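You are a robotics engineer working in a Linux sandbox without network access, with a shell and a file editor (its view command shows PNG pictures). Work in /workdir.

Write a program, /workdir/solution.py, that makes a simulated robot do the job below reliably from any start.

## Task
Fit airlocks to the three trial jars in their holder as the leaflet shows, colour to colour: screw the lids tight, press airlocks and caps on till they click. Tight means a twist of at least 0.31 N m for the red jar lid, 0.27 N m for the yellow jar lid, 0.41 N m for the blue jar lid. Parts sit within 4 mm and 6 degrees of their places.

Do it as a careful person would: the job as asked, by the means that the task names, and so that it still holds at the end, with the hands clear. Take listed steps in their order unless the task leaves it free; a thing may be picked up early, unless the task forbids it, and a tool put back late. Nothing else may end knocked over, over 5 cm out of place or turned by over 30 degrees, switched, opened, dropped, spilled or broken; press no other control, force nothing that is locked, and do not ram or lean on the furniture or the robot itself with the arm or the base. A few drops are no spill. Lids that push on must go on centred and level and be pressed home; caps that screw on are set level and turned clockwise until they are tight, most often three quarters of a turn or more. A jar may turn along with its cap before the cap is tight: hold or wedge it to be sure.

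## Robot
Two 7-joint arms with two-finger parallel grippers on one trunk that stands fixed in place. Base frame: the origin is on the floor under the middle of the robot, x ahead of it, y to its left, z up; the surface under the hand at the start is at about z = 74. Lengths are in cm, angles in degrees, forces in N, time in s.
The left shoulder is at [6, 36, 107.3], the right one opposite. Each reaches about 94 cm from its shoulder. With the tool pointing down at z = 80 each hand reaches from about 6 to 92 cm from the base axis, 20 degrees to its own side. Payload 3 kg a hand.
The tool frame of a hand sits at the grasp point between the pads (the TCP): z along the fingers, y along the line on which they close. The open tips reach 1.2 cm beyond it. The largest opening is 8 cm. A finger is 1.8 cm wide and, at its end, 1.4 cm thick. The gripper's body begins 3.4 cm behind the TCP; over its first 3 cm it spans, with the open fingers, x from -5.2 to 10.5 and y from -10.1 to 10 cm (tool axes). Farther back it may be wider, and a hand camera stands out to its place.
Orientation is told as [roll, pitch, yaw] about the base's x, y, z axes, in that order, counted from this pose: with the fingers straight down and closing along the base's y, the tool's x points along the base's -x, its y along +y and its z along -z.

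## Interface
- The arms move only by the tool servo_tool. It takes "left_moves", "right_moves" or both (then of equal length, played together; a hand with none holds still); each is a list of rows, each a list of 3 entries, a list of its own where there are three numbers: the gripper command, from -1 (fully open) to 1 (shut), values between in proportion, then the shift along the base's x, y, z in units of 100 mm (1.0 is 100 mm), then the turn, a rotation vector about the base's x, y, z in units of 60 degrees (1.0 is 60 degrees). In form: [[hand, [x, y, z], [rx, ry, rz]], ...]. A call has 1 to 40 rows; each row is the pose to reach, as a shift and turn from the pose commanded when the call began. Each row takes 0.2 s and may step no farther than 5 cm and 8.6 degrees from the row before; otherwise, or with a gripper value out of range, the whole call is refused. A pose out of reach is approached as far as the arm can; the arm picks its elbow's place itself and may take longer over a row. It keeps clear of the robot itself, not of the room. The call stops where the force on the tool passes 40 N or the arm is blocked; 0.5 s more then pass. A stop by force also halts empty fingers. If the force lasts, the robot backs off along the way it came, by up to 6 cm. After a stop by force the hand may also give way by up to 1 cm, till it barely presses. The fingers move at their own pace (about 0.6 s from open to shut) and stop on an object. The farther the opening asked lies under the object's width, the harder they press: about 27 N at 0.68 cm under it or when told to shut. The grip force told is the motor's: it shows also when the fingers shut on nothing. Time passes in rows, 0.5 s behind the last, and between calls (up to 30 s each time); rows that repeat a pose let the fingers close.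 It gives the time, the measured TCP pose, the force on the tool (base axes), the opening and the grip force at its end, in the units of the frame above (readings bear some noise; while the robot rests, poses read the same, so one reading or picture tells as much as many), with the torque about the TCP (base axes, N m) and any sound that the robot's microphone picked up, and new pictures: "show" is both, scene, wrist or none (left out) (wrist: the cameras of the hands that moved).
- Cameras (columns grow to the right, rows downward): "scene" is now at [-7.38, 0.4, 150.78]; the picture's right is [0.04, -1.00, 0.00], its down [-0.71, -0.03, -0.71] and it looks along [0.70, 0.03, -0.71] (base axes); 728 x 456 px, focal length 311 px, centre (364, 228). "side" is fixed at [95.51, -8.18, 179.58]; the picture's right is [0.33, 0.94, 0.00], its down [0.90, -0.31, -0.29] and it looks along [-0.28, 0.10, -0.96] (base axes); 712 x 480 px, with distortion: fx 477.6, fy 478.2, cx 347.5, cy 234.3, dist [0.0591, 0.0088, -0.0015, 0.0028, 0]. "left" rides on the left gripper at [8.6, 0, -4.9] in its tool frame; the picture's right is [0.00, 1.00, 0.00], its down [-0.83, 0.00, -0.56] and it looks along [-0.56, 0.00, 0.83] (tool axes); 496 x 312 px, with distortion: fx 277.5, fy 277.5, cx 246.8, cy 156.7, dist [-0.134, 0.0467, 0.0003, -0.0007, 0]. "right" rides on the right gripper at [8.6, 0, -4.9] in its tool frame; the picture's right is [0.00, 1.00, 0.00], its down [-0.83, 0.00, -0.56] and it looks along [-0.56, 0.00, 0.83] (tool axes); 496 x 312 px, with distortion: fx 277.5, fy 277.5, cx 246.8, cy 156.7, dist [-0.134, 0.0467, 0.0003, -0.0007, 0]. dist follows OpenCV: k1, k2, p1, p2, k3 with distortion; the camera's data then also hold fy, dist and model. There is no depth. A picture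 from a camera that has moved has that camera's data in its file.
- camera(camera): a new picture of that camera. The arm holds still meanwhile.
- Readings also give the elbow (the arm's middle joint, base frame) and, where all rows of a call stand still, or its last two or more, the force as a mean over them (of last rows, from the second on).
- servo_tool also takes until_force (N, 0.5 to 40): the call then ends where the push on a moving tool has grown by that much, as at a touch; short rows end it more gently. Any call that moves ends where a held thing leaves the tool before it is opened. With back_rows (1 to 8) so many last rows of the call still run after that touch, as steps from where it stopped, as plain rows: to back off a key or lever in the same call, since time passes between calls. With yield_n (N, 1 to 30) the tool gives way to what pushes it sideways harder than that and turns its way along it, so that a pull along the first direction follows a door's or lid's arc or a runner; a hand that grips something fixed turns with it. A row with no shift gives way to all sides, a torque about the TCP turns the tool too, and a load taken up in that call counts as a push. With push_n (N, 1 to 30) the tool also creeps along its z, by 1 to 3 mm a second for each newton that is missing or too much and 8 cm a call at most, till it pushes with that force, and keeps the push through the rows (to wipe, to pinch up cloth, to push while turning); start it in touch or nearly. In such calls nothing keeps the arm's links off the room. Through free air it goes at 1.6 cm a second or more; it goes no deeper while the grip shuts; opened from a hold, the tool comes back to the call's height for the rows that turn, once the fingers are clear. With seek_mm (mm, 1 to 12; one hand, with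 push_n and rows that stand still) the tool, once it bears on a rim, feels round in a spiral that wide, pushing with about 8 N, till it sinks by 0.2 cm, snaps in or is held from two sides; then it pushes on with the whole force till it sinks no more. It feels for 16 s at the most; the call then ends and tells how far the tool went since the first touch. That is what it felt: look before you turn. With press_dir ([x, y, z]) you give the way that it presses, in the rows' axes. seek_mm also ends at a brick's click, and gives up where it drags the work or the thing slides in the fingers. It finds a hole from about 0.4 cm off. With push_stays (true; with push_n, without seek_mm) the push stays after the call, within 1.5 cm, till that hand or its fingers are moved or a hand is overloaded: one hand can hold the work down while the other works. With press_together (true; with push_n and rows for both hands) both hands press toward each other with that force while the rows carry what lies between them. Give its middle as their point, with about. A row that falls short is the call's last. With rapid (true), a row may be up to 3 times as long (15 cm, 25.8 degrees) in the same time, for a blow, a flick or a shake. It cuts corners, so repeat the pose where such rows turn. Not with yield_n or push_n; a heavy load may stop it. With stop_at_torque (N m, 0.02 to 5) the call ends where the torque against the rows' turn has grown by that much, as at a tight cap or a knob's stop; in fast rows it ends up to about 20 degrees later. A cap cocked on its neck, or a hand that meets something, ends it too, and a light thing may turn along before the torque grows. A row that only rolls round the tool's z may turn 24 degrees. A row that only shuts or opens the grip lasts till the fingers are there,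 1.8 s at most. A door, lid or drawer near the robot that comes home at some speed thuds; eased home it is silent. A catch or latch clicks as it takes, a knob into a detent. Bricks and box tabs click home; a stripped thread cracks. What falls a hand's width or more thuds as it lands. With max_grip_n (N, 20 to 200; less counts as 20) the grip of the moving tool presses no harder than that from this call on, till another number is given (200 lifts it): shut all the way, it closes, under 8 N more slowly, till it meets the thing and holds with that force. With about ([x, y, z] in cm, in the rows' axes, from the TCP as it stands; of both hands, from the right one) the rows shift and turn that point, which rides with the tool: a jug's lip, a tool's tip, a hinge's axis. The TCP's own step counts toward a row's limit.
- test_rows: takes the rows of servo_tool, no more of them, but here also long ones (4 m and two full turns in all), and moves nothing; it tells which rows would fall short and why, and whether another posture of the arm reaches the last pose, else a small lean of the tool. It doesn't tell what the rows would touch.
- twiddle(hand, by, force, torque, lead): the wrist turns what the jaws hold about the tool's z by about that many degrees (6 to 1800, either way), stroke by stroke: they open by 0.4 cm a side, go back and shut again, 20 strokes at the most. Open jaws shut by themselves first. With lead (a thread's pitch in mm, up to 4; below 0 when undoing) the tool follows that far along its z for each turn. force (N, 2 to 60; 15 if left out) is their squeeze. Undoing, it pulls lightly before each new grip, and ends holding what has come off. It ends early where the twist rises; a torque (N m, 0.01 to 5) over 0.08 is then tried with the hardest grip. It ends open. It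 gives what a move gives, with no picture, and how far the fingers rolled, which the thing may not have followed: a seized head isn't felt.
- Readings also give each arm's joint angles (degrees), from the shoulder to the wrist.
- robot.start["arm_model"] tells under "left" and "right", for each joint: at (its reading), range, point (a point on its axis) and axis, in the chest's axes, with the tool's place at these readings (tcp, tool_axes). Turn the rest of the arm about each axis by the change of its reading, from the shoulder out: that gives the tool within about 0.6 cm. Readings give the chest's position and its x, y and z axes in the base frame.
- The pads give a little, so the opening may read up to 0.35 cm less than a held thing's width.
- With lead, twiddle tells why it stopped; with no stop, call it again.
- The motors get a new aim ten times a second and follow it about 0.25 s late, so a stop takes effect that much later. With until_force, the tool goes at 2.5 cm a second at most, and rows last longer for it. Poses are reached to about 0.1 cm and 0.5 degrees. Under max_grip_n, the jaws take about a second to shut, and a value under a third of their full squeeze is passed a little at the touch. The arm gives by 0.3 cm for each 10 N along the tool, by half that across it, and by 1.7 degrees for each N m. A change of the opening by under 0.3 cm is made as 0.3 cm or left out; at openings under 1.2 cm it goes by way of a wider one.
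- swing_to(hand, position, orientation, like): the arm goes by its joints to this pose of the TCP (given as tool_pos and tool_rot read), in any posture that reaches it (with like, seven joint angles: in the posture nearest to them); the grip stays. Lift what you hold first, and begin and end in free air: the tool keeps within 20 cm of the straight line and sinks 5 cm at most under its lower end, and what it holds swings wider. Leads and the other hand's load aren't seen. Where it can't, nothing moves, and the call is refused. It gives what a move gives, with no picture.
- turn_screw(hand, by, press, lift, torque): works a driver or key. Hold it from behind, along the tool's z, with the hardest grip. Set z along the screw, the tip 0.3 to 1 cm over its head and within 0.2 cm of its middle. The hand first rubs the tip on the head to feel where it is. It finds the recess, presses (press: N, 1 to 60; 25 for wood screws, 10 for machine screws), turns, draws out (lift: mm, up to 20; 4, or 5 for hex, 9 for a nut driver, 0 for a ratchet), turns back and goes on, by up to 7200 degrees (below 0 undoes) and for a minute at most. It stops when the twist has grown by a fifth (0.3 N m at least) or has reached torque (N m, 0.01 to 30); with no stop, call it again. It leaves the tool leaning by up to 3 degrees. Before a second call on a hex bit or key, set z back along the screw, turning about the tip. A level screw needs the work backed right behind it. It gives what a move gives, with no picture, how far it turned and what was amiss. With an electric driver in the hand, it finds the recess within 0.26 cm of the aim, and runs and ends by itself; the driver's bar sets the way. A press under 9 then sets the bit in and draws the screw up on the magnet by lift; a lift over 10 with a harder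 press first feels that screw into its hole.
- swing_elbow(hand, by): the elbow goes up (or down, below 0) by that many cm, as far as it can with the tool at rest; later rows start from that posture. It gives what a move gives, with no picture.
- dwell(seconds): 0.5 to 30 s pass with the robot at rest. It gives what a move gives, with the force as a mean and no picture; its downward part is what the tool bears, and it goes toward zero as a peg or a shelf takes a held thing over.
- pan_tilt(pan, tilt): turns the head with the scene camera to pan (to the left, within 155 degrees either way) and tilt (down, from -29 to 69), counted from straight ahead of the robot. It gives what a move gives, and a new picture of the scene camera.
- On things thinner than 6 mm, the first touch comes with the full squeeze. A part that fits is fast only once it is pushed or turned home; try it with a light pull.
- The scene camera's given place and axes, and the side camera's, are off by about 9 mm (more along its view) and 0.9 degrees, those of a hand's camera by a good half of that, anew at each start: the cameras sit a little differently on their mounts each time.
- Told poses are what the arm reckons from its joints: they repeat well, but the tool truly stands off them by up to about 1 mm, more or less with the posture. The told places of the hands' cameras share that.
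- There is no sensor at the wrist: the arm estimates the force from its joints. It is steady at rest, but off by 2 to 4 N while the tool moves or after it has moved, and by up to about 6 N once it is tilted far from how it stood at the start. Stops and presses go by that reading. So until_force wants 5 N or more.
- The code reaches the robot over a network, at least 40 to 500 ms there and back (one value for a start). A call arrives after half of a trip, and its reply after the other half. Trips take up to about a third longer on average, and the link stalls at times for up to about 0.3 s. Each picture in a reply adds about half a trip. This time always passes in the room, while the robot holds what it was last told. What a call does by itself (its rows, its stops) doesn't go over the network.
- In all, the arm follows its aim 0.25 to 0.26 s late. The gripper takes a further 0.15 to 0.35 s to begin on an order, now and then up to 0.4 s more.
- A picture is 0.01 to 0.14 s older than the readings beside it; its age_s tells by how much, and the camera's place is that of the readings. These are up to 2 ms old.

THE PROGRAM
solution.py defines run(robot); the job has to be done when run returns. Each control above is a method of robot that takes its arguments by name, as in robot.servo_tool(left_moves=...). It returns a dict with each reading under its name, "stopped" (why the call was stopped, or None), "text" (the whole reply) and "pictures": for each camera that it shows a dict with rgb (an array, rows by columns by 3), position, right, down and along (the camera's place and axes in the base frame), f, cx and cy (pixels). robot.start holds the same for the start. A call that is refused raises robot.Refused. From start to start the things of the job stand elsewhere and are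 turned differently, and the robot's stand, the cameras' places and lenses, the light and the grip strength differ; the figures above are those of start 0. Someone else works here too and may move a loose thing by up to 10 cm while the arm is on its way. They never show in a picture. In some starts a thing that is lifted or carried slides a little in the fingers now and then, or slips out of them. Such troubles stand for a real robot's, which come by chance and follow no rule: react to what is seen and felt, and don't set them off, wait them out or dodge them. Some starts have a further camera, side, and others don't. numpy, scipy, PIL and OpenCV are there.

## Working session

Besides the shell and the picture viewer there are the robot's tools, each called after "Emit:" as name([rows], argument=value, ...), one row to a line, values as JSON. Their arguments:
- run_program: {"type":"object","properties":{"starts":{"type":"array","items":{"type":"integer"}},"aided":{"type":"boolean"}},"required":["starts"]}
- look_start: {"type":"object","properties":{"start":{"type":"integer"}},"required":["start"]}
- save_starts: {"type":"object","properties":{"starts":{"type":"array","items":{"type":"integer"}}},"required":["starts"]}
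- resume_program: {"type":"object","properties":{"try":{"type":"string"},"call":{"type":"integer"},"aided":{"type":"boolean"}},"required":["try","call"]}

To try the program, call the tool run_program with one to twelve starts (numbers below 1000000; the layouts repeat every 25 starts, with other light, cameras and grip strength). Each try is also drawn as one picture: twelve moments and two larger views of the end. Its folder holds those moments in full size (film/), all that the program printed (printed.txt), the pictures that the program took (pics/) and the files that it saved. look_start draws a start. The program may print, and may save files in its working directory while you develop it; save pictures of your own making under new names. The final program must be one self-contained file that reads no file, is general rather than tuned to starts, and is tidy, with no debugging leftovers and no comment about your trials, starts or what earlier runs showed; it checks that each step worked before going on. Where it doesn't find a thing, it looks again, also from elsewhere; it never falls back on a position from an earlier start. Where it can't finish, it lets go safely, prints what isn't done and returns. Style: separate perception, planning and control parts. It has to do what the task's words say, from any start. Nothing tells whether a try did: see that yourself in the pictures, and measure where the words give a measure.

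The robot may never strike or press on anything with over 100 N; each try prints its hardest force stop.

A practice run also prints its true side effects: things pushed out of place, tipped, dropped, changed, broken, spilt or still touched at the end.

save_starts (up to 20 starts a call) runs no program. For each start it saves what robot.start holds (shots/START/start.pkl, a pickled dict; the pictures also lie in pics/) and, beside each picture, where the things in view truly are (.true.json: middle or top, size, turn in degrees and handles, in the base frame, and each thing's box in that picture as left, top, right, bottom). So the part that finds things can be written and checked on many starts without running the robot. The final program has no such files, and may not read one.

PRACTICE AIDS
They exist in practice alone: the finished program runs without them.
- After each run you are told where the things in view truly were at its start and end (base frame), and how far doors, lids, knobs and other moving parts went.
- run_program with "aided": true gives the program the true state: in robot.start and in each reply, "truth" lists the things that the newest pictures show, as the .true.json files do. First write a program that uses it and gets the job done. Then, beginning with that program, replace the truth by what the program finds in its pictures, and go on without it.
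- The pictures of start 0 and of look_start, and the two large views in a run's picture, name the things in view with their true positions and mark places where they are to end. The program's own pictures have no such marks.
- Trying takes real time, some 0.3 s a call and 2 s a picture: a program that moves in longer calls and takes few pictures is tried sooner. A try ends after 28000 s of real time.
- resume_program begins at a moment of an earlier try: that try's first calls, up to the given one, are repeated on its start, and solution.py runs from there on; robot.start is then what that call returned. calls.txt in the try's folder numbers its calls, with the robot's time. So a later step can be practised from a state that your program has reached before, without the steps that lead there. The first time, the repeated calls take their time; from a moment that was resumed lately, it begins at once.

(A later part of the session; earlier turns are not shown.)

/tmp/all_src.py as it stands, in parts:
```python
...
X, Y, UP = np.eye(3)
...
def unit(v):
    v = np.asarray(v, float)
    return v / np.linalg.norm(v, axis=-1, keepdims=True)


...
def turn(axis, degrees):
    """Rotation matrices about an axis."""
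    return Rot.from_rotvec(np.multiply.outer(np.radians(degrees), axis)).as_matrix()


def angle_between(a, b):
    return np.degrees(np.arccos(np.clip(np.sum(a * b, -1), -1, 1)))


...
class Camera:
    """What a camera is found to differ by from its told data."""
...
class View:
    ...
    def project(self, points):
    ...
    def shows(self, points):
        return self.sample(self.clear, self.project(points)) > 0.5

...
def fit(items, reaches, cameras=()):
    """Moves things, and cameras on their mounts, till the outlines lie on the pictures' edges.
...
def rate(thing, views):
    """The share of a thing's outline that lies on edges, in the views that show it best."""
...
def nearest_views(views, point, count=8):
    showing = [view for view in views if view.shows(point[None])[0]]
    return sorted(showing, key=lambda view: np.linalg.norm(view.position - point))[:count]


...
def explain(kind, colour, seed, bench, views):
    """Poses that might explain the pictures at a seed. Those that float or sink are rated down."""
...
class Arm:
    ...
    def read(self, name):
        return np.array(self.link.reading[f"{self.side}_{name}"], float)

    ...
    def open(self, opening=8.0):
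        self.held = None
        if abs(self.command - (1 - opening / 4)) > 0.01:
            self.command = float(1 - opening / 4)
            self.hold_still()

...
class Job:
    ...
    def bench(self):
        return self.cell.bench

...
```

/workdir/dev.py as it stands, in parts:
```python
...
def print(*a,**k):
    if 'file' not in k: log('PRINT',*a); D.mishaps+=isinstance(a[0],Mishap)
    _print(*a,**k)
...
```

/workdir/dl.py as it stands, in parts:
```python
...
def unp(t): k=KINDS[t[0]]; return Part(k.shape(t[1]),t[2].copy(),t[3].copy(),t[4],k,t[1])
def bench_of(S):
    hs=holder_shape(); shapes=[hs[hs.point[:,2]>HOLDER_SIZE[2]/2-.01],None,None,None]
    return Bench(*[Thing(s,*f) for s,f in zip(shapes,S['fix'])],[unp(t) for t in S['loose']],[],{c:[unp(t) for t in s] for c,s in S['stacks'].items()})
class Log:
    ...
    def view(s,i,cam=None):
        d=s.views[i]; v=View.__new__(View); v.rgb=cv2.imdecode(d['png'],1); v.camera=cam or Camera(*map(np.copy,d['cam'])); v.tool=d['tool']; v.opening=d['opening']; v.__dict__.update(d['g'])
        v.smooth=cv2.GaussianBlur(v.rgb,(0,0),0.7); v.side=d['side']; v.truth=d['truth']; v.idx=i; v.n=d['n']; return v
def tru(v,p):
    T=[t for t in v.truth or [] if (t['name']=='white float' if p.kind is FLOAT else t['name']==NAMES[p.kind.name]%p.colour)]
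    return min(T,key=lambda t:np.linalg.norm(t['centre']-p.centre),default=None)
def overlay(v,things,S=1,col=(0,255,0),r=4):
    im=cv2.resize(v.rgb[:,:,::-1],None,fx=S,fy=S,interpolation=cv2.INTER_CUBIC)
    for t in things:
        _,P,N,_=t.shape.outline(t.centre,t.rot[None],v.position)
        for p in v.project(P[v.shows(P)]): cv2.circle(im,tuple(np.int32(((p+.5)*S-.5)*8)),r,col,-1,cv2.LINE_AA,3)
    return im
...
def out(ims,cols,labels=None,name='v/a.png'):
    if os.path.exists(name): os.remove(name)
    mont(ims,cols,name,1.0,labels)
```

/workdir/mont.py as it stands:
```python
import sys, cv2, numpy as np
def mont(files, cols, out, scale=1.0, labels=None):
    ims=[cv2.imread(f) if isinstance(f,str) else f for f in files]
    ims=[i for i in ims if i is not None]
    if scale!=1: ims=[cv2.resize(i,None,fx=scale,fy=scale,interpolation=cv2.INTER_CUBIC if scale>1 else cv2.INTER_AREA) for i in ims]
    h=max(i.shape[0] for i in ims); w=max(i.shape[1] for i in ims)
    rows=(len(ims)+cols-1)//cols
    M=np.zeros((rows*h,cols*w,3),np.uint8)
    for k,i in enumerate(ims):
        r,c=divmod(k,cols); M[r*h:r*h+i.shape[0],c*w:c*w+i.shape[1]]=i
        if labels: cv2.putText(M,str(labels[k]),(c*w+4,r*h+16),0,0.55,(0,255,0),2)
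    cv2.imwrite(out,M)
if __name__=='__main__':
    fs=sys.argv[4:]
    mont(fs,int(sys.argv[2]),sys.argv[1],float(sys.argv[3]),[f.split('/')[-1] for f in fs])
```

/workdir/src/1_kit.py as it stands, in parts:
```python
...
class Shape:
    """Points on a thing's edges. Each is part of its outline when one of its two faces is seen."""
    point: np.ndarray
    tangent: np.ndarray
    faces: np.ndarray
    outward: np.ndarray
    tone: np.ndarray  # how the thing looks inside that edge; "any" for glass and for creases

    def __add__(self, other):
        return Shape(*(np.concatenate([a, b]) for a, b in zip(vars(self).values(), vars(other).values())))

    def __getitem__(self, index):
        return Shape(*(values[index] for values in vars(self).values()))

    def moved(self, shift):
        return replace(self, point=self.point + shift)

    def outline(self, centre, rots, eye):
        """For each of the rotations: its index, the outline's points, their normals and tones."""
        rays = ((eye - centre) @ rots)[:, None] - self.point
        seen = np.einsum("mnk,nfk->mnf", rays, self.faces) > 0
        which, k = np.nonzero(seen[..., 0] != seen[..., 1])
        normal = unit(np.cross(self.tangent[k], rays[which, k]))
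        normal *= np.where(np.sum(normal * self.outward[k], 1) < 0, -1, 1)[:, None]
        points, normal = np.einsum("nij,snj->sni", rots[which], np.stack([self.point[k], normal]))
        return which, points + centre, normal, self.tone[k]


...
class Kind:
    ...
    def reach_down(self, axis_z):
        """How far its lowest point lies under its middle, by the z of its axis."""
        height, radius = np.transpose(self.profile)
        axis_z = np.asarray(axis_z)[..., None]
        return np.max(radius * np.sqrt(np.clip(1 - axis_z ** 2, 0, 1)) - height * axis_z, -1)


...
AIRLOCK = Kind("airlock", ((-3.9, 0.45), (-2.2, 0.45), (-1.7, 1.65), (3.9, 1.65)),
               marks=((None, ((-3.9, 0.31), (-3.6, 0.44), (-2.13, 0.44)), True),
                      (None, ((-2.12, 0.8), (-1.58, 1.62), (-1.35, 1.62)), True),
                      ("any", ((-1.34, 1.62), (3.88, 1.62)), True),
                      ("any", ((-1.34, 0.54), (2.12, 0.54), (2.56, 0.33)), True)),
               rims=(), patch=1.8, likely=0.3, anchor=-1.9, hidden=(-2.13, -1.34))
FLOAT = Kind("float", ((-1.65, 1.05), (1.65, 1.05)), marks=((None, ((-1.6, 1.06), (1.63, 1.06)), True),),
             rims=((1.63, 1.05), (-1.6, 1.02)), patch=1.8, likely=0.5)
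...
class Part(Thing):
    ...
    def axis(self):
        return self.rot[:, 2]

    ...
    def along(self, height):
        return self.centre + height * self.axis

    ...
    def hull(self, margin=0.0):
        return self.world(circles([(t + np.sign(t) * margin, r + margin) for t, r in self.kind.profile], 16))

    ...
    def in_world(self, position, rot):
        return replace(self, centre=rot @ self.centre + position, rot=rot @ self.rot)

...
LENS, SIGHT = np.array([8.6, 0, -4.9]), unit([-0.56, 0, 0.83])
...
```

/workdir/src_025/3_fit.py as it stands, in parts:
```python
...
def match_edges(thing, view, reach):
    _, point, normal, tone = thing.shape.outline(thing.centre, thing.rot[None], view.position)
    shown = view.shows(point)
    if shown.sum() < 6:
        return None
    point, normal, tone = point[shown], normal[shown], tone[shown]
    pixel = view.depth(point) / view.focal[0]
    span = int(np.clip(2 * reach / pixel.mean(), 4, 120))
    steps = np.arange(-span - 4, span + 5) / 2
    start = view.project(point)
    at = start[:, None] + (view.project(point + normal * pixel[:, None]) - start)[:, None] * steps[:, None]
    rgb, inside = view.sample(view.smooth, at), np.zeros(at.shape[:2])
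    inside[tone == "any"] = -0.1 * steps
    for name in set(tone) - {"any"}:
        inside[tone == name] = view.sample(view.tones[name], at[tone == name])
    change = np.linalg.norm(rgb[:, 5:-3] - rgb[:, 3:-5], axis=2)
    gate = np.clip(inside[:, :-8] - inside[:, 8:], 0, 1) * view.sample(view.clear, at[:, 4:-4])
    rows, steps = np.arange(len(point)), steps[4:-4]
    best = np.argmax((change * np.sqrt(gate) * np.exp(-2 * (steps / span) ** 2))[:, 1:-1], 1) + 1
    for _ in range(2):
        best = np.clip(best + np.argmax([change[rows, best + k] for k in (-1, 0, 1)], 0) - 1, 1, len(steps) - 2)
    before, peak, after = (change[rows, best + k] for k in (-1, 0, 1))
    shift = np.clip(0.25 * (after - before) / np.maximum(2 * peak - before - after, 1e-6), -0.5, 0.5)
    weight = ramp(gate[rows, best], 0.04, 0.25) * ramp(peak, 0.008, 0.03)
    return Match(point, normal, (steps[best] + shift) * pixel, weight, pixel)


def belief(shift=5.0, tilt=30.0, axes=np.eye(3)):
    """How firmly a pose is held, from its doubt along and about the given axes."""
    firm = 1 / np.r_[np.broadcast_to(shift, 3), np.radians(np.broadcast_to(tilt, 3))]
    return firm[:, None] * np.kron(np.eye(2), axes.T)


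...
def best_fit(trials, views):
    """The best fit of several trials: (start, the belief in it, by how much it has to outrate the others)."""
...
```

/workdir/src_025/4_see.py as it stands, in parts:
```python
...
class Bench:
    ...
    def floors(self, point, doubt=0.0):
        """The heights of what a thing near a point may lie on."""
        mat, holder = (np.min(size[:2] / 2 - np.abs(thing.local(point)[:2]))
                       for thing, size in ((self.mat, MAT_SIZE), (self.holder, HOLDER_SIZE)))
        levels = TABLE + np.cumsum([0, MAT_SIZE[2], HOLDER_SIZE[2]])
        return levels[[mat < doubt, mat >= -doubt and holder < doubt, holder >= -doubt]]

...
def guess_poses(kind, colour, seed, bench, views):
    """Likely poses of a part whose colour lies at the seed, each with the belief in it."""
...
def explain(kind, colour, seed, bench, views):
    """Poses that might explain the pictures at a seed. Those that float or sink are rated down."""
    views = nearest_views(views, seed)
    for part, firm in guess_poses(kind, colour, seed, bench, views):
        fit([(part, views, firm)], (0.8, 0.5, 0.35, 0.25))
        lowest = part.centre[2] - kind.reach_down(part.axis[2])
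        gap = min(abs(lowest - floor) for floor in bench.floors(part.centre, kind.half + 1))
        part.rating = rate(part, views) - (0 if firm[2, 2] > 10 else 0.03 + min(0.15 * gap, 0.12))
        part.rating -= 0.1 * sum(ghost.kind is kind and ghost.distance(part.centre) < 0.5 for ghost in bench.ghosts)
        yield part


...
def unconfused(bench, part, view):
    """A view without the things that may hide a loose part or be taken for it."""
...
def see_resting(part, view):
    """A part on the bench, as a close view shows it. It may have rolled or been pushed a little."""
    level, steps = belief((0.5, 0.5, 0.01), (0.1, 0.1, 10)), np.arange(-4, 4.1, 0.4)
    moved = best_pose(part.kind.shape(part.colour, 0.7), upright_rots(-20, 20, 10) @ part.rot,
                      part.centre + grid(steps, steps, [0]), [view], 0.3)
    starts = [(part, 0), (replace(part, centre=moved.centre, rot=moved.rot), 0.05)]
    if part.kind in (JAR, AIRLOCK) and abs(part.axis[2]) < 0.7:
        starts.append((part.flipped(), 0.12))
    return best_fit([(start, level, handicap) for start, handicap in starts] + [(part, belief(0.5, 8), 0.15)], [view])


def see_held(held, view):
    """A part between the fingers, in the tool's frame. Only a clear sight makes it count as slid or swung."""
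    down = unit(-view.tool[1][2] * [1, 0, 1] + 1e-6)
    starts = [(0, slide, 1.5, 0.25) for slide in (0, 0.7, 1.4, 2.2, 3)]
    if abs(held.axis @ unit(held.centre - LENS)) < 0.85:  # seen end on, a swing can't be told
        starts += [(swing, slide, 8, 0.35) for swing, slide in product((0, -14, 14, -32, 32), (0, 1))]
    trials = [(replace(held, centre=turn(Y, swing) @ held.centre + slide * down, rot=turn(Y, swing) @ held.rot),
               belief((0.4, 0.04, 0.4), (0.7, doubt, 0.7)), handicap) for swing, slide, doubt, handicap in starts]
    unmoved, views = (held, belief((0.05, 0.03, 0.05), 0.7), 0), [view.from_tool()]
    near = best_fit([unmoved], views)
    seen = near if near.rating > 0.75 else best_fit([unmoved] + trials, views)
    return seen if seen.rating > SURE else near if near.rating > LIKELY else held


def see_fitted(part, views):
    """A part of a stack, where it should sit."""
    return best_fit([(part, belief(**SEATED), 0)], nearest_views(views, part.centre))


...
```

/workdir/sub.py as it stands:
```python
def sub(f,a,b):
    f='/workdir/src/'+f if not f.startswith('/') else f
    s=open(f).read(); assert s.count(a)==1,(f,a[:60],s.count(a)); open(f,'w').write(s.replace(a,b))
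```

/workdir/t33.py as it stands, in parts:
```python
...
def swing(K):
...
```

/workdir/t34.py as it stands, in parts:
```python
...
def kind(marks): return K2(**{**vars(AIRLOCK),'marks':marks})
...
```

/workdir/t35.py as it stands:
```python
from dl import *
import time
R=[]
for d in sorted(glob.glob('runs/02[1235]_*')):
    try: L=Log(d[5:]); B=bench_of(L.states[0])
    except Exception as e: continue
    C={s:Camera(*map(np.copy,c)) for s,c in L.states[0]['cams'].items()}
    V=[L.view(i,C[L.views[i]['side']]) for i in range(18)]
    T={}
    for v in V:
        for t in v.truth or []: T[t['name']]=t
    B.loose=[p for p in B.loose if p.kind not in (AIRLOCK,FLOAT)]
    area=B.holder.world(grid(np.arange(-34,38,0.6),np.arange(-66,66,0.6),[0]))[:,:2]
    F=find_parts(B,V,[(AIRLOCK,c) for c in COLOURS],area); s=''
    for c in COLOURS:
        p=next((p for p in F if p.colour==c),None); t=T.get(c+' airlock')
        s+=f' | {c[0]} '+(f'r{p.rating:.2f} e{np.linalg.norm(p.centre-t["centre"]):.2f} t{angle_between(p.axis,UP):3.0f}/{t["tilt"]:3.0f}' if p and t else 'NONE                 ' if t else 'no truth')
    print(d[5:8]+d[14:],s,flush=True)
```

```bash
cd /workdir && export OMP_NUM_THREADS=1 OPENBLAS_NUM_THREADS=1 && python3 - <<'E'
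from sub import sub
sub('4_see.py','''    if abs(held.axis @ unit(held.centre - LENS)) < 0.85:  # seen end on, a swing can't be told
        starts += [(swing, slide, 8, 0.35) for swing, slide in product((0, -14, 14, -32, 32), (0, 1))]
''','''    end_on = abs(held.axis @ unit(held.centre - LENS))
    if end_on < 0.85:  # beyond that a swing can't be told; it shows best on a long part seen from its side
        handicap = 0.17 if held.kind is AIRLOCK and end_on < 0.7 else 0.35
        starts += [(swing, slide, 8, handicap) for swing, slide in product((0, -14, 14, -32, 32), (0, 1))]
''')
sub('4_see.py','''        fit([(part, views, firm)], (0.8, 0.5, 0.35, 0.25))
        lowest = part.centre[2] - kind.reach_down(part.axis[2])
        gap = min(abs(lowest - floor) for floor in bench.floors(part.centre, kind.half + 1))
        part.rating = rate(part, views) - (0 if firm[2, 2] > 10 else 0.03 + min(0.15 * gap, 0.12))
''','''        flat = firm[2, 2] > 10
        fit([(part, views, firm)], (0.8, 0.5, 0.35, 0.25) if flat else (0.8, 0.7, 0.6, 0.5, 0.4, 0.3, 0.25))
        lowest = part.centre[2] - kind.reach_down(part.axis[2])
        gap = min(abs(lowest - floor) for floor in bench.floors(part.centre, kind.half + 1))
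        part.rating = rate(part, views) - (0 if flat else 0.03 + min(0.15 * gap, 0.12))
''')
E
cat > t36.py <<'E'
from dl import *
# replay airlock rest/held/fitted/base fits
R={}
for d in sorted(glob.glob('runs/02[1235]_*')):
    try: L=Log(d[5:])
    except Exception: continue
    for tag,a,b,i in L.recs:
        if a[0]!='airlock': continue
        v=L.view(i); p=unp(a); old=unp(b); sh=1
        S=[S for S in L.states if S['n']<=v.n]; B=bench_of(S[-1] if S else L.states[0])
        if tag=='rest':
            B.loose=[q for q in B.loose if not(q.kind is p.kind and np.linalg.norm(q.centre-p.centre)<2)]
            w=unconfused(B,p,v); sh=w.shows(p.hull()).mean(); new=see_resting(p,w) if sh>=.35 else p
        elif tag=='held': new=see_held(p,v).in_world(*v.tool); old=old.in_world(*v.tool)
        else: new=see_fitted(p,[v])
        t=tru(v,new)
        if not t: continue
        e=[(np.linalg.norm((q.centre-t['centre'])),abs(angle_between(q.axis,UP)-t['tilt']),q.rating) for q in(old,new)]
        R.setdefault(tag,[]).append((*e[0],*e[1]))
        if e[1][0]>.33 or e[1][1]>3 or not new.seen: print(d[5:8]+d[-3:],tag,i,p,f'sh{sh:.2f} old r{old.rating:.2f} {e[0][0]:.2f} {e[0][1]:.0f} new r{new.rating:.2f} {e[1][0]:.2f} {e[1][1]:.0f}')
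for k,r in R.items(): print(k,len(r),'\n',np.percentile(r,[5,50,75,90],axis=0))
E
(python3 t35.py > /tmp/new2.txt & python3 t36.py; wait); paste -d' ' /tmp/new.txt <(cut -c7- /tmp/new2.txt) | grep -E "t *[0-9]+/ *(41|5[0-9]|6[0-9]|8[0-5]|105)|NONE|e0\.[3-9]"
```

```text
021101 fitted 91 yellow airlock sh1.00 old r0.28 0.05 0 new r0.22 0.32 0
021101 rest 177 yellow airlock sh1.00 old r0.29 50.86 90 new r0.28 53.42 90
021114 held 46 blue airlock sh1.00 old r0.78 0.55 5 new r0.77 0.53 5
021114 held 69 yellow airlock sh1.00 old r0.62 0.21 3 new r0.47 0.19 3
021119 fitted 75 red airlock sh1.00 old r0.38 0.02 0 new r0.00 0.12 0
021120 rest 46 red airlock sh1.00 old r0.48 0.62 13 new r0.53 0.69 13
021120 rest 47 red airlock sh1.00 old r0.52 0.63 13 new r0.71 0.16 4
021120 held 48 red airlock sh1.00 old r0.48 0.59 13 new r0.74 0.15 5
021125 rest 51 blue airlock sh1.00 old r0.23 0.99 18 new r0.24 1.25 18
021125 held 212 yellow airlock sh1.00 old r0.57 3.18 0 new r0.57 3.18 0
021133 held 60 red airlock sh1.00 old r0.58 2.93 0 new r0.58 2.93 0
021133 rest 65 red airlock sh0.95 old r0.80 0.06 4 new r0.81 0.08 4
021133 held 66 red airlock sh1.00 old r0.74 0.11 4 new r0.73 0.12 4
022118 held 45 yellow airlock sh1.00 old r0.69 0.24 4 new r0.74 0.23 4
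022150 rest 137 blue airlock sh1.00 old r0.49 0.76 13 new r0.61 0.19 6
022150 rest 138 blue airlock sh1.00 old r0.43 0.67 13 new r0.45 0.69 13
022150 held 139 blue airlock sh1.00 old r0.35 0.54 13 new r0.34 0.55 13
022150 rest 150 blue airlock sh1.00 old r0.12 7.82 0 new r0.20 9.75 0
023127 rest 62 yellow airlock sh1.00 old r0.83 0.08 0 new r0.32 0.64 0
023127 rest 84 blue airlock sh1.00 old r0.42 20.80 89 new r0.20 22.72 89
023175 rest 53 blue airlock sh1.00 old r0.63 0.20 7 new r0.72 0.21 7
023175 rest 54 blue airlock sh1.00 old r0.62 0.22 7 new r0.73 0.24 7
025144 rest 75 blue airlock sh1.00 old r0.53 0.43 8 new r0.58 0.43 8
025144 held 76 blue airlock sh1.00 old r0.44 0.50 8 new r0.39 0.52 8
025145 rest 46 red airlock sh1.00 old r0.46 0.71 15 new r0.52 0.73 15
025145 rest 47 red airlock sh1.00 old r0.50 0.71 15 new r0.54 0.70 15
025145 held 48 red airlock sh1.00 old r0.43 0.66 15 new r0.72 0.08 4
025145 rest 103 red airlock sh1.00 old r0.21 51.81 0 new r0.31 54.16 0
025145 rest 128 red airlock sh1.00 old r0.18 47.89 0 new r0.21 48.12 0
025145 rest 133 red airlock sh1.00 old r0.06 47.62 90 new r0.12 47.99 90
025145 rest 138 red airlock sh1.00 old r0.28 51.04 45 new r0.27 50.69 45
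025145 rest 163 red airlock sh1.00 old r0.29 55.62 52 new r0.30 55.93 52
025145 rest 188 red airlock sh1.00 old r0.13 54.91 90 new r0.15 54.76 90
rest 214 
 [[0.06 0.   0.43 0.05 0.   0.4 ]
 [0.11 0.   0.7  0.11 0.   0.71]
 [0.17 0.01 0.73 0.14 0.01 0.76]
 [0.23 1.29 0.77 0.2  1.03 0.83]]
held 177 
 [[0.04 0.03 0.46 0.04 0.04 0.51]
 [0.12 0.37 0.62 0.1  0.31 0.67]
 [0.17 0.61 0.67 0.15 0.55 0.75]
 [0.22 0.95 0.71 0.2  0.89 0.81]]
fitted 117 
 [[0.03 0.02 0.39 0.03 0.01 0.44]
 [0.1  0.07 0.49 0.12 0.06 0.58]
 [0.19 0.11 0.53 0.16 0.1  0.63]
 [0.28 0.17 0.59 0.21 0.17 0.7 ]]
021101  | r r0.65 e0.07 t 90/ 90 | y r0.55 e0.17 t 90/ 90 | b r0.57 e0.05 t 81/ 80   | r r0.65 e0.07 t 90/ 90 | y r0.55 e0.17 t 90/ 90 | b r0.57 e0.04 t 81/ 80
021119  | r r0.60 e0.10 t 91/ 90 | y r0.74 e0.07 t 90/ 90 | b r0.66 e0.08 t 81/ 81   | r r0.55 e0.40 t 90/ 90 | y r0.74 e0.07 t 90/ 90 | b r0.66 e0.07 t 82/ 81
021120  | r r0.43 e0.31 t 52/ 41 | y r0.53 e0.16 t 90/ 90 | b r0.69 e0.07 t 90/ 90   | r r0.54 e0.10 t 40/ 41 | y r0.53 e0.16 t 90/ 90 | b r0.69 e0.07 t 90/ 90
021125  | r r0.54 e0.07 t  0/  0 | y r0.55 e0.16 t 92/ 90 | b r0.49 e0.05 t 61/ 61   | r r0.54 e0.07 t  0/  0 | y r0.53 e0.06 t 90/ 90 | b r0.48 e0.05 t 61/ 61
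022122  | r r0.69 e0.10 t 61/ 59 | y r0.57 e0.03 t  0/  0 | b r0.76 e0.08 t 90/ 90   | r r0.69 e0.09 t 61/ 59 | y r0.57 e0.03 t  0/  0 | b r0.76 e0.08 t 90/ 90
022150  | r r0.58 e0.04 t  0/  0 | y r0.51 e0.17 t 90/ 90 | b r0.45 e0.30 t 62/ 61   | r r0.58 e0.04 t  0/  0 | y r0.51 e0.17 t 90/ 90 | b r0.44 e0.28 t 61/ 61
023126  | r r0.69 e0.07 t 90/ 90 | y r0.58 e0.11 t 90/ 90 | b r0.62 e0.05 t 81/ 80   | r r0.69 e0.07 t 90/ 90 | y r0.58 e0.11 t 90/ 90 | b r0.62 e0.04 t 80/ 80
023127  | r r0.75 e0.08 t 90/ 90 | y r0.61 e0.08 t 91/ 90 | b r0.71 e0.04 t106/105   | r r0.75 e0.08 t 90/ 90 | y r0.59 e0.08 t 92/ 90 | b r0.71 e0.03 t106/105
023135  | r r0.67 e0.09 t 90/ 90 | y r0.49 e0.07 t  0/  0 | b r0.59 e0.12 t 82/ 83   | r r0.67 e0.09 t 90/ 90 | y r0.49 e0.07 t  0/  0 | b r0.58 e0.12 t 82/ 83
023175  | r r0.59 e0.12 t  0/  0 | y r0.64 e0.16 t 90/ 90 | b r0.51 e0.16 t 61/ 61   | r r0.59 e0.12 t  0/  0 | y r0.64 e0.16 t 90/ 90 | b r0.50 e0.15 t 62/ 61
025144  | r r0.68 e0.13 t 90/ 90 | y r0.75 e0.11 t 90/ 90 | b r0.60 e0.07 t 83/ 81   | r r0.68 e0.13 t 90/ 90 | y r0.75 e0.11 t 90/ 90 | b r0.59 e0.09 t 83/ 81
025145  | r r0.56 e0.10 t 40/ 41 | y r0.56 e0.11 t 90/ 90 | b r0.71 e0.10 t 90/ 90   | r r0.56 e0.09 t 40/ 41 | y r0.56 e0.11 t 90/ 90 | b r0.71 e0.10 t 90/ 90
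```

```bash
cd /workdir && export OMP_NUM_THREADS=1 OPENBLAS_NUM_THREADS=1 && python3 - <<'E'
from sub import sub
sub('4_see.py','''    for part, firm in guess_poses(kind, colour, seed, bench, views):
        flat = firm[2, 2] > 10
        fit([(part, views, firm)], (0.8, 0.5, 0.35, 0.25) if flat else (0.8, 0.7, 0.6, 0.5, 0.4, 0.3, 0.25))
''','''    for guess, firm in guess_poses(kind, colour, seed, bench, views):
        part = best_fit([(guess, firm, 0)], views)
''')
sub('4_see.py','''        part.rating = rate(part, views) - (0 if flat else 0.03 + min(0.15 * gap, 0.12))
''','''        part.rating -= 0 if firm[2, 2] > 10 else 0.03 + min(0.15 * gap, 0.12)
''')
sub('3_fit.py','''(0.8, 0.5, 0.35, 0.25))''','''(0.8, 0.7, 0.5, 0.4, 0.3, 0.25))''')
sub('4_see.py','''    return best_fit([(start, level, handicap) for start, handicap in starts] + [(part, belief(0.5, 8), 0.15)], [view])
''','''    trials = [(start, level, handicap) for start, handicap in starts] + [(part, belief(0.5, 8), 0.15)]
    if part.kind is AIRLOCK and 0.08 < abs(part.axis[2]) < 0.95:  # it leans, and may have sunk
        hinge = unit(np.cross(UP, part.axis)) * np.sign(part.axis[2])
        trials += [(replace(start, centre=start.centre - 0.05 * degrees * UP, rot=turn(hinge, degrees) @ start.rot),
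                    belief(0.5, 8), 0.1) for start, _ in starts[:2] for degrees in (6, 14)]
    return best_fit(trials, [view])
''')
E
(python3 t35.py > /tmp/new2.txt & python3 t36.py; wait); paste -d' ' /tmp/new.txt <(cut -c7- /tmp/new2.txt) | grep -E "t *[0-9]+/ *(41|5[0-9]|6[0-9]|8[0-5]|105)|NONE|e0\.[3-9]" | cut -c1-7,82-
```

```text
021101 fitted 91 yellow airlock sh1.00 old r0.28 0.05 0 new r0.23 0.32 0
021101 rest 177 yellow airlock sh1.00 old r0.29 50.86 90 new r0.24 51.88 90
021114 held 46 blue airlock sh1.00 old r0.78 0.55 5 new r0.78 0.53 5
021119 fitted 75 red airlock sh1.00 old r0.38 0.02 0 new r0.00 0.12 0
021120 held 48 red airlock sh1.00 old r0.48 0.59 13 new r0.73 0.14 5
021125 rest 51 blue airlock sh1.00 old r0.23 0.99 18 new r0.30 1.23 18
021125 held 212 yellow airlock sh1.00 old r0.57 3.18 0 new r0.57 3.18 0
021133 held 60 red airlock sh1.00 old r0.58 2.93 0 new r0.58 2.93 0
021133 rest 65 red airlock sh0.95 old r0.80 0.06 4 new r0.81 0.08 4
021133 held 66 red airlock sh1.00 old r0.74 0.11 4 new r0.73 0.12 4
022118 held 45 yellow airlock sh1.00 old r0.69 0.24 4 new r0.73 0.23 4
022150 rest 137 blue airlock sh1.00 old r0.49 0.76 13 new r0.48 0.73 13
022150 rest 138 blue airlock sh1.00 old r0.43 0.67 13 new r0.46 0.69 13
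022150 held 139 blue airlock sh1.00 old r0.35 0.54 13 new r0.33 0.55 13
022150 rest 150 blue airlock sh1.00 old r0.12 7.82 0 new r0.18 9.72 0
023127 rest 62 yellow airlock sh1.00 old r0.83 0.08 0 new r0.37 0.38 0
023127 rest 84 blue airlock sh1.00 old r0.42 20.80 89 new r0.18 22.85 89
023175 rest 53 blue airlock sh1.00 old r0.63 0.20 7 new r0.72 0.21 7
023175 rest 54 blue airlock sh1.00 old r0.62 0.22 7 new r0.73 0.24 7
025144 rest 75 blue airlock sh1.00 old r0.53 0.43 8 new r0.58 0.43 8
025144 held 76 blue airlock sh1.00 old r0.44 0.50 8 new r0.40 0.52 8
025145 rest 46 red airlock sh1.00 old r0.46 0.71 15 new r0.70 0.04 7
025145 held 48 red airlock sh1.00 old r0.43 0.66 15 new r0.72 0.16 7
025145 rest 103 red airlock sh1.00 old r0.21 51.81 0 new r0.30 54.16 0
025145 rest 128 red airlock sh1.00 old r0.18 47.89 0 new r0.21 48.07 0
025145 rest 133 red airlock sh1.00 old r0.06 47.62 90 new r0.11 48.02 90
025145 rest 138 red airlock sh1.00 old r0.28 51.04 45 new r0.30 50.91 45
025145 rest 163 red airlock sh1.00 old r0.29 55.62 52 new r0.29 55.92 52
025145 rest 188 red airlock sh1.00 old r0.13 54.91 90 new r0.13 54.95 90
rest 214 
 [[0.06 0.   0.43 0.05 0.   0.42]
 [0.11 0.   0.7  0.1  0.   0.71]
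 [0.17 0.01 0.73 0.14 0.01 0.76]
 [0.23 1.29 0.77 0.2  0.99 0.83]]
held 177 
 [[0.04 0.03 0.46 0.04 0.06 0.53]
 [0.12 0.37 0.62 0.11 0.31 0.66]
 [0.17 0.61 0.67 0.15 0.55 0.74]
 [0.22 0.95 0.71 0.2  0.95 0.81]]
fitted 117 
 [[0.03 0.02 0.39 0.04 0.01 0.44]
 [0.1  0.07 0.49 0.12 0.06 0.58]
 [0.19 0.11 0.53 0.16 0.1  0.63]
 [0.28 0.17 0.59 0.21 0.17 0.7 ]]
021101 0   | r r0.64 e0.08 t 90/ 90 | y r0.55 e0.16 t 90/ 90 | b r0.57 e0.31 t 90/ 80
021117 0   | r r0.55 e0.33 t 90/ 90 | y r0.61 e0.08 t 90/ 90 | b r0.50 e0.14 t 90/ 90
021119 1   | r r0.54 e0.43 t 90/ 90 | y r0.75 e0.07 t 90/ 90 | b r0.66 e0.07 t 81/ 81
021120 0   | r r0.55 e0.08 t 41/ 41 | y r0.54 e0.16 t 90/ 90 | b r0.69 e0.07 t 90/ 90
021125 1   | r r0.54 e0.08 t  0/  0 | y r0.55 e0.06 t 90/ 90 | b r0.49 e0.06 t 61/ 61
022122 0   | r r0.68 e0.10 t 61/ 59 | y r0.56 e0.04 t  0/  0 | b r0.76 e0.08 t 90/ 90
022150 1   | r r0.58 e0.05 t  0/  0 | y r0.52 e0.31 t 90/ 90 | b r0.44 e0.29 t 62/ 61
023126 0   | r r0.69 e0.07 t 90/ 90 | y r0.59 e0.10 t 90/ 90 | b r0.62 e0.05 t 81/ 80
023127 5   | r r0.75 e0.08 t 90/ 90 | y r0.60 e0.09 t 91/ 90 | b r0.71 e0.03 t106/105
023135 3   | r r0.67 e0.09 t 90/ 90 | y r0.49 e0.07 t  0/  0 | b r0.59 e0.12 t 82/ 83
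023175 1   | r r0.58 e0.12 t  0/  0 | y r0.64 e0.16 t 90/ 90 | b r0.51 e0.16 t 61/ 61
025144 1   | r r0.68 e0.13 t 90/ 90 | y r0.75 e0.11 t 90/ 90 | b r0.60 e0.08 t 83/ 81
025145 0   | r r0.56 e0.09 t 40/ 41 | y r0.56 e0.10 t 90/ 90 | b r0.70 e0.10 t 90/ 90
```

```bash
cd /workdir && export OMP_NUM_THREADS=1 OPENBLAS_NUM_THREADS=1 && cat > t37.py <<'E'
from dl import *
ims=[];lab=[]
def crop(v,p,things,S=4,r=55):
    c=v.project(p.centre)*S; im=overlay(v,things,S,r=10); im=cv2.copyMakeBorder(im,400,400,400,400,0)
    x,y=np.int32(c)+400; return cv2.resize(im[y-r*S:y+r*S,x-r*S:x+r*S],(440,440))
for run,vi,r in (('023_start127',62,95),('025_start144',75,95),('023_start175',53,95),('022_start150',138,95)):
    L=Log(run)
    for tag,a,b,i in L.recs:
        if i==vi and tag=='rest':
            v=L.view(i); p=unp(a); S=[S for S in L.states if S['n']<=v.n]; B=bench_of(S[-1])
            B.loose=[q for q in B.loose if not(q.kind is p.kind and np.linalg.norm(q.centre-p.centre)<2)]
            w=unconfused(B,p,v); new=see_resting(p,w); print(run,p.centre,new.centre,tru(v,p)['centre'],new.rating,rate(unp(b),[w]))
            ims.append(crop(v,new,[new],r=r)); lab.append(run)
L=Log('021_start119'); B=bench_of(L.states[0])
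C={s:Camera(*map(np.copy,c)) for s,c in L.states[0]['cams'].items()}
V=[L.view(i,C[L.views[i]['side']]) for i in range(18)]
p=next(p for p in B.loose if p.kind is AIRLOCK and p.colour=='red'); B.loose=[p for p in B.loose if p.kind not in (AIRLOCK,FLOAT)]
for q in explain(AIRLOCK,'red',p.along(-1.9),B,V): print(q.centre,q.axis,q.rating)
q=max(explain(AIRLOCK,'red',p.along(-1.9),B,V),key=lambda q:q.rating)
for v in nearest_views(V,p.centre)[:4]: ims.append(crop(v,q,[q])); lab.append(str(v.idx))
out(ims,4,lab)
E
python3 t37.py
```

```text
023_start127 [ 49.04 -26.9   75.65] [ 48.97 -31.23  75.65] [48.9, -31.6, 75.7] 0.36811580005701366 0.7753410860151159
025_start144 [79.71 -4.33 75.65] [79.98 -4.42 75.65] [79.6, -4.3, 75.8] 0.5778673518229132 0.4956531225226655
023_start175 [83.    5.21 76.3 ] [83.53  4.14 76.3 ] [83.5, 4.1, 76.1] 0.7180570241150346 0.6845978789068583
022_start150 [84.65  3.04 75.65] [84.59  3.17 75.65] [84.0, 3.2, 76.0] 0.45529182060528356 0.45149057228002715
[ 75.81 -16.92  79.3 ] [-0. -0.  1.] 0.28071077389339244
[ 76.66 -18.9   75.65] [-0.01 -1.    0.  ] 0.3950594464640927
[ 76.21 -17.23  78.9 ] [-0.  0.  1.] 0.27971621951194536
[ 76.37 -19.03  76.65] [-0.06 -1.    0.  ] 0.5413600157290838
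[ 76.48 -19.03  76.37] [-0.03 -1.   -0.08] 0.4619720501467144
[ 75.35 -17.35  77.89] [-0.7  -0.06  0.71] 0.3348624414586562
[ 76.25 -15.88  77.1 ] [-0.11  0.97  0.22] 0.36566137952411304
```

View /workdir/v/a.png

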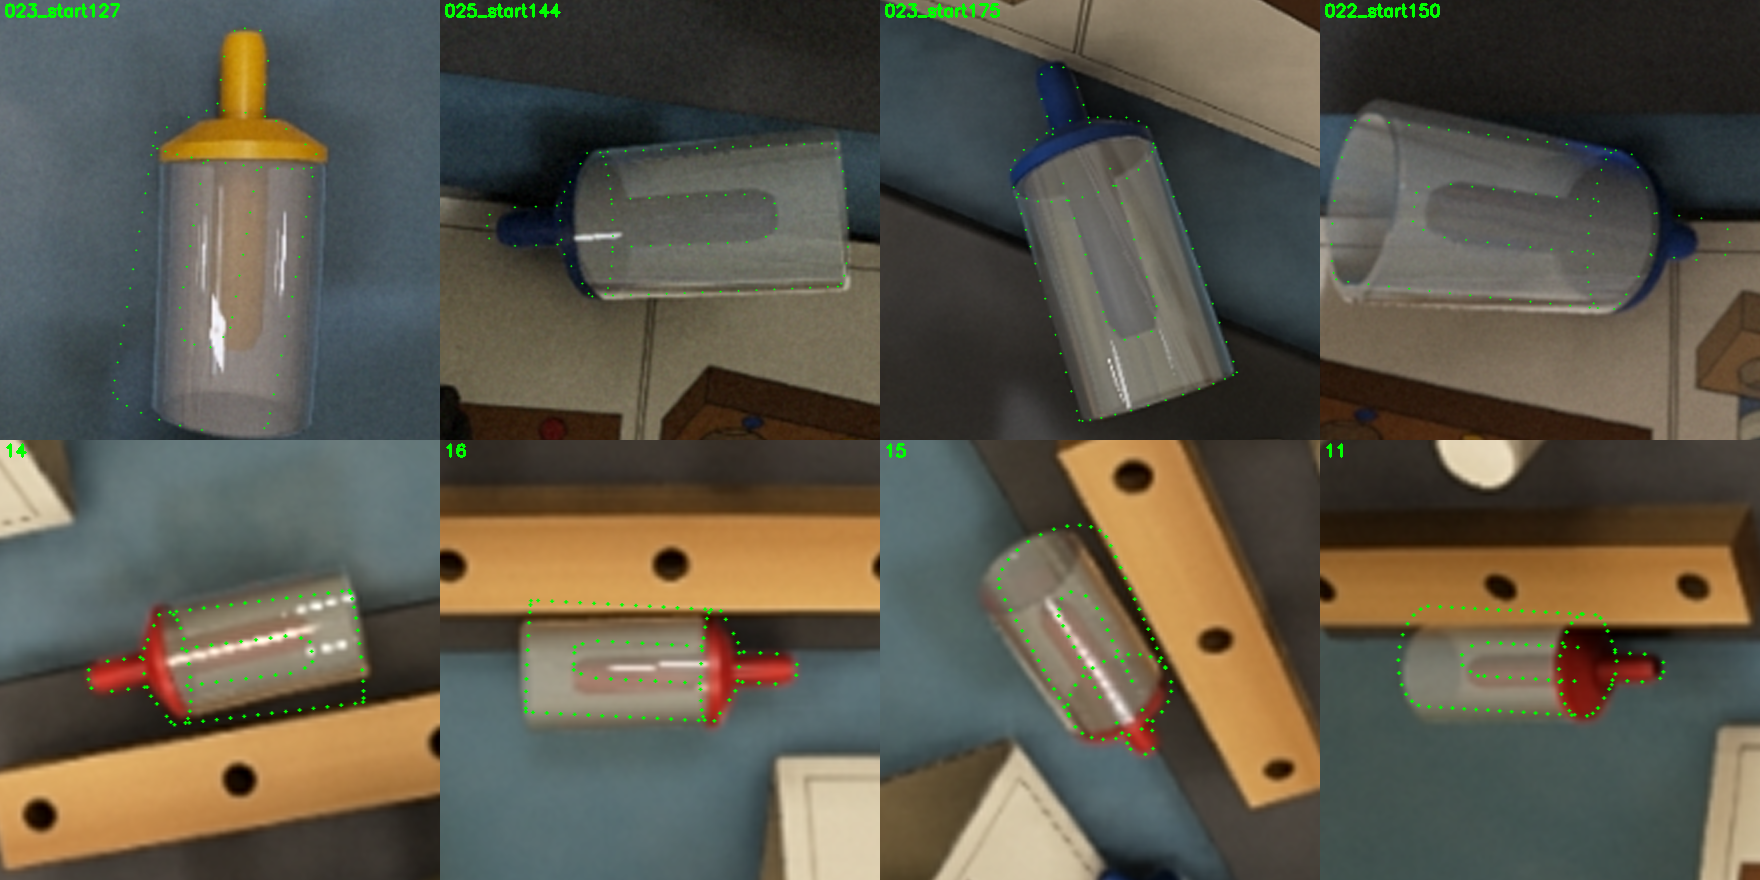

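```bash
cd /workdir && export OMP_NUM_THREADS=1 OPENBLAS_NUM_THREADS=1 && cp -r src src_a && python3 - <<'E'
from sub import sub
sub('1_kit.py','''("any", ((-1.34, 0.54)''','''("faint", ((-1.34, 0.54)''')
sub('1_kit.py','''# how the thing looks inside that edge; "any" for glass and for creases''','''# how the thing looks inside that edge; "any" for glass and creases, "faint" behind glass''')
sub('3_fit.py','''    shown = view.shows(point)
    if shown.sum() < 6:
        return None
    point, normal, tone = point[shown], normal[shown], tone[shown]
''','''    shown = view.shows(point) & ((tone != "faint") | (reach < 0.45))
    if shown.sum() < 6:
        return None
    point, normal, tone = point[shown], normal[shown], np.where(tone == "faint", "any", tone)[shown]
''')
sub('3_fit.py','''        shown = view.shows(point)
        shifts''','''        shown = view.shows(point) & (tone != "faint")
        shifts''')
E
cat > t38.py <<'E'
import re,sys,numpy as np
for f in sys.argv[1:]:
    R=np.array([[float(x) for x in m] for m in re.findall(r'r([\d.]+) e([\d.]+) t *(\d+)/ *(\d+)',open(f).read())])
    print(f,len(R),np.percentile(R[:,0],[0,10,50]).round(2),np.percentile(R[:,1],[50,90,100]).round(2),(R[:,1]>.25).sum(),(abs(R[:,2]-R[:,3])>3).sum())
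E
(python3 t35.py > /tmp/new3.txt & python3 t36.py; wait); python3 t38.py /tmp/old.txt /tmp/new.txt /tmp/new2.txt /tmp/new3.txt
```

```text
021101 fitted 91 yellow airlock sh1.00 old r0.28 0.05 0 new r0.22 0.32 0
021101 rest 177 yellow airlock sh1.00 old r0.29 50.86 90 new r0.24 51.89 90
021106 fitted 56 blue airlock sh1.00 old r0.40 0.31 0 new r0.43 0.42 0
021114 held 46 blue airlock sh1.00 old r0.78 0.55 5 new r0.78 0.53 5
021114 held 69 yellow airlock sh1.00 old r0.62 0.21 3 new r0.48 0.21 3
021119 fitted 75 red airlock sh1.00 old r0.38 0.02 0 new r0.00 0.12 0
021120 rest 47 red airlock sh1.00 old r0.52 0.63 13 new r0.73 0.19 3
021120 held 48 red airlock sh1.00 old r0.48 0.59 13 new r0.73 0.36 9
021125 rest 51 blue airlock sh1.00 old r0.23 0.99 18 new r0.31 1.08 3
021125 held 212 yellow airlock sh1.00 old r0.57 3.18 0 new r0.57 3.18 0
021133 held 60 red airlock sh1.00 old r0.58 2.93 0 new r0.58 2.93 0
021133 rest 65 red airlock sh0.95 old r0.80 0.06 4 new r0.82 0.08 4
021133 held 66 red airlock sh1.00 old r0.74 0.11 4 new r0.73 0.12 4
022118 held 45 yellow airlock sh1.00 old r0.69 0.24 4 new r0.73 0.23 4
022150 rest 137 blue airlock sh1.00 old r0.49 0.76 13 new r0.52 0.81 13
022150 rest 138 blue airlock sh1.00 old r0.43 0.67 13 new r0.45 0.69 13
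022150 held 139 blue airlock sh1.00 old r0.35 0.54 13 new r0.34 0.55 13
022150 rest 150 blue airlock sh1.00 old r0.12 7.82 0 new r0.13 7.88 0
023127 rest 84 blue airlock sh1.00 old r0.42 20.80 89 new r0.18 22.93 89
023175 rest 53 blue airlock sh1.00 old r0.63 0.20 7 new r0.72 0.21 7
023175 rest 54 blue airlock sh1.00 old r0.62 0.22 7 new r0.73 0.24 7
025144 rest 75 blue airlock sh1.00 old r0.53 0.43 8 new r0.58 0.43 8
025144 held 76 blue airlock sh1.00 old r0.44 0.50 8 new r0.39 0.52 8
025145 rest 46 red airlock sh1.00 old r0.46 0.71 15 new r0.67 0.04 6
025145 rest 47 red airlock sh1.00 old r0.50 0.71 15 new r0.70 0.09 6
025145 held 48 red airlock sh1.00 old r0.43 0.66 15 new r0.71 0.28 10
025145 rest 103 red airlock sh1.00 old r0.21 51.81 0 new r0.26 51.82 0
025145 rest 128 red airlock sh1.00 old r0.18 47.89 0 new r0.17 48.73 0
025145 rest 133 red airlock sh1.00 old r0.06 47.62 90 new r0.13 48.32 90
025145 rest 138 red airlock sh1.00 old r0.28 51.04 45 new r0.30 50.84 45
025145 rest 163 red airlock sh1.00 old r0.29 55.62 52 new r0.31 55.94 52
025145 rest 188 red airlock sh1.00 old r0.13 54.91 90 new r0.13 54.97 90
rest 214 
 [[0.06 0.   0.43 0.05 0.   0.49]
 [0.11 0.   0.7  0.1  0.   0.72]
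 [0.17 0.01 0.73 0.14 0.01 0.76]
 [0.23 1.29 0.77 0.2  1.   0.83]]
held 177 
 [[0.04 0.03 0.46 0.04 0.06 0.51]
 [0.12 0.37 0.62 0.11 0.3  0.67]
 [0.17 0.61 0.67 0.16 0.55 0.74]
 [0.22 0.95 0.71 0.22 0.92 0.81]]
fitted 117 
 [[0.03 0.02 0.39 0.03 0.01 0.44]
 [0.1  0.07 0.49 0.12 0.06 0.58]
 [0.19 0.11 0.53 0.16 0.1  0.63]
 [0.28 0.17 0.59 0.2  0.16 0.7 ]]
/tmp/old.txt 120 [0.4  0.49 0.59] [0.1  0.19 0.33] 2 2
/tmp/new.txt 120 [0.43 0.52 0.62] [0.09 0.16 0.31] 2 1
/tmp/new2.txt 120 [0.44 0.53 0.62] [0.09 0.16 0.43] 5 1
/tmp/new3.txt 120 [0.45 0.54 0.62] [0.09 0.17 0.43] 2 0
```

```bash
cd /workdir && export OMP_NUM_THREADS=1 OPENBLAS_NUM_THREADS=1 && python3 - <<'E'
from sub import sub
sub('1_kit.py','''                      (None, ((-2.12, 0.8), (-1.58, 1.62), (-1.35, 1.62)), True),
''','''                      (None, ((-2.12, 0.8), (-1.58, 1.62), (-1.34, 1.62)), True),
                      (None, ((-1.34, 1.62), (-1.33, 1.62)), False),
''')
E
(python3 t35.py > /tmp/new4.txt & python3 t36.py | grep -v " 145 rest\|145 rest 1"; wait); python3 t38.py /tmp/new3.txt /tmp/new4.txt; cat > t39.py <<'E'
from t33 import *
swing(AIRLOCK)
E
python3 t39.py
```

```text
021101 rest 177 yellow airlock sh1.00 old r0.29 50.86 90 new r0.32 52.28 90
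021114 held 46 blue airlock sh1.00 old r0.78 0.55 5 new r0.78 0.53 5
021114 held 69 yellow airlock sh1.00 old r0.62 0.21 3 new r0.45 0.21 3
021119 fitted 75 red airlock sh1.00 old r0.38 0.02 0 new r0.00 0.12 0
021119 fitted 75 blue airlock sh1.00 old r0.41 0.08 0 new r0.41 0.37 0
021120 held 48 red airlock sh1.00 old r0.48 0.59 13 new r0.81 0.10 4
021125 held 212 yellow airlock sh1.00 old r0.57 3.18 0 new r0.57 3.18 0
021133 held 60 red airlock sh1.00 old r0.58 2.93 0 new r0.58 2.93 0
021133 rest 65 red airlock sh0.95 old r0.80 0.06 4 new r0.84 0.07 4
021133 held 66 red airlock sh1.00 old r0.74 0.11 4 new r0.85 0.11 4
022118 held 45 yellow airlock sh1.00 old r0.69 0.24 4 new r0.74 0.23 4
022150 rest 138 blue airlock sh1.00 old r0.43 0.67 13 new r0.45 0.68 13
022150 held 139 blue airlock sh1.00 old r0.35 0.54 13 new r0.51 0.56 13
022150 rest 150 blue airlock sh1.00 old r0.12 7.82 0 new r0.13 7.85 0
023127 rest 84 blue airlock sh1.00 old r0.42 20.80 89 new r0.34 20.80 89
025144 rest 75 blue airlock sh1.00 old r0.53 0.43 8 new r0.60 0.43 8
025144 held 76 blue airlock sh1.00 old r0.44 0.50 8 new r0.43 0.52 8
025145 rest 46 red airlock sh1.00 old r0.46 0.71 15 new r0.71 0.11 4
rest 214 
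 [[0.06 0.   0.43 0.05 0.   0.61]
 [0.11 0.   0.7  0.1  0.   0.78]
 [0.17 0.01 0.73 0.13 0.01 0.83]
 [0.23 1.29 0.77 0.18 0.99 0.85]]
held 177 
 [[0.04 0.03 0.46 0.04 0.06 0.54]
 [0.12 0.37 0.62 0.1  0.35 0.75]
 [0.17 0.61 0.67 0.15 0.53 0.8 ]
 [0.22 0.95 0.71 0.21 0.91 0.83]]
fitted 117 
 [[0.03 0.02 0.39 0.03 0.02 0.46]
 [0.1  0.07 0.49 0.1  0.07 0.63]
 [0.19 0.11 0.53 0.14 0.12 0.69]
 [0.28 0.17 0.59 0.2  0.17 0.75]]
/tmp/new3.txt 120 [0.45 0.54 0.62] [0.09 0.17 0.43] 2 0
/tmp/new4.txt 120 [0.47 0.54 0.64] [0.09 0.16 0.4 ] 1 0
0 115 near r [0.69 0.77] gain [0.03 0.06 0.14] tilt err [1.23 2.58 5.44]
0.35 35 near r [0.51 0.63] gain [0.02 0.06 0.09] tilt err [0.94 3.51 6.08]
0.7 15 near r [0.3  0.59] gain [0.03 0.06 0.06] tilt err [ 0.6   8.32 24.43]
021_start114 [ 0.85  0.42 87.57  0.7   0.79 71.21  0.6  83.  ]
021_start114 [0.64 0.45 0.87 0.21 0.58 3.18 0.17 4.  ]
021_start120 [ 0.22  0.54  0.36  0.62  0.81 16.22  0.11 13.  ]
021_start125 [ 0.11  0.21 90.    3.18  0.39 99.94  4.53 90.  ]
021_start133 [ 0.03  0.18 90.06  2.93  0.3  91.9   1.97 90.  ]
021_start133 [ 0.03  0.85 93.67  0.11  0.87 93.32  0.25 90.  ]
022_start116 [0.84 0.17 0.22 0.88 0.67 3.79 0.09 4.  ]
022_start118 [0.11 0.74 0.36 0.23 0.8  2.43 0.1  4.  ]
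022_start150 [ 0.18  0.33 89.63  0.55  0.43 84.74  1.06 77.  ]
023_start175 [0.29 0.54 0.26 0.21 0.78 9.57 0.11 8.  ]
025_start144 [ 0.18  0.43 89.67  0.52  0.59 89.89  0.2  82.  ]
025_start145 [ 0.23  0.45  0.42  0.67  0.79 17.7   0.12 16.  ]
```

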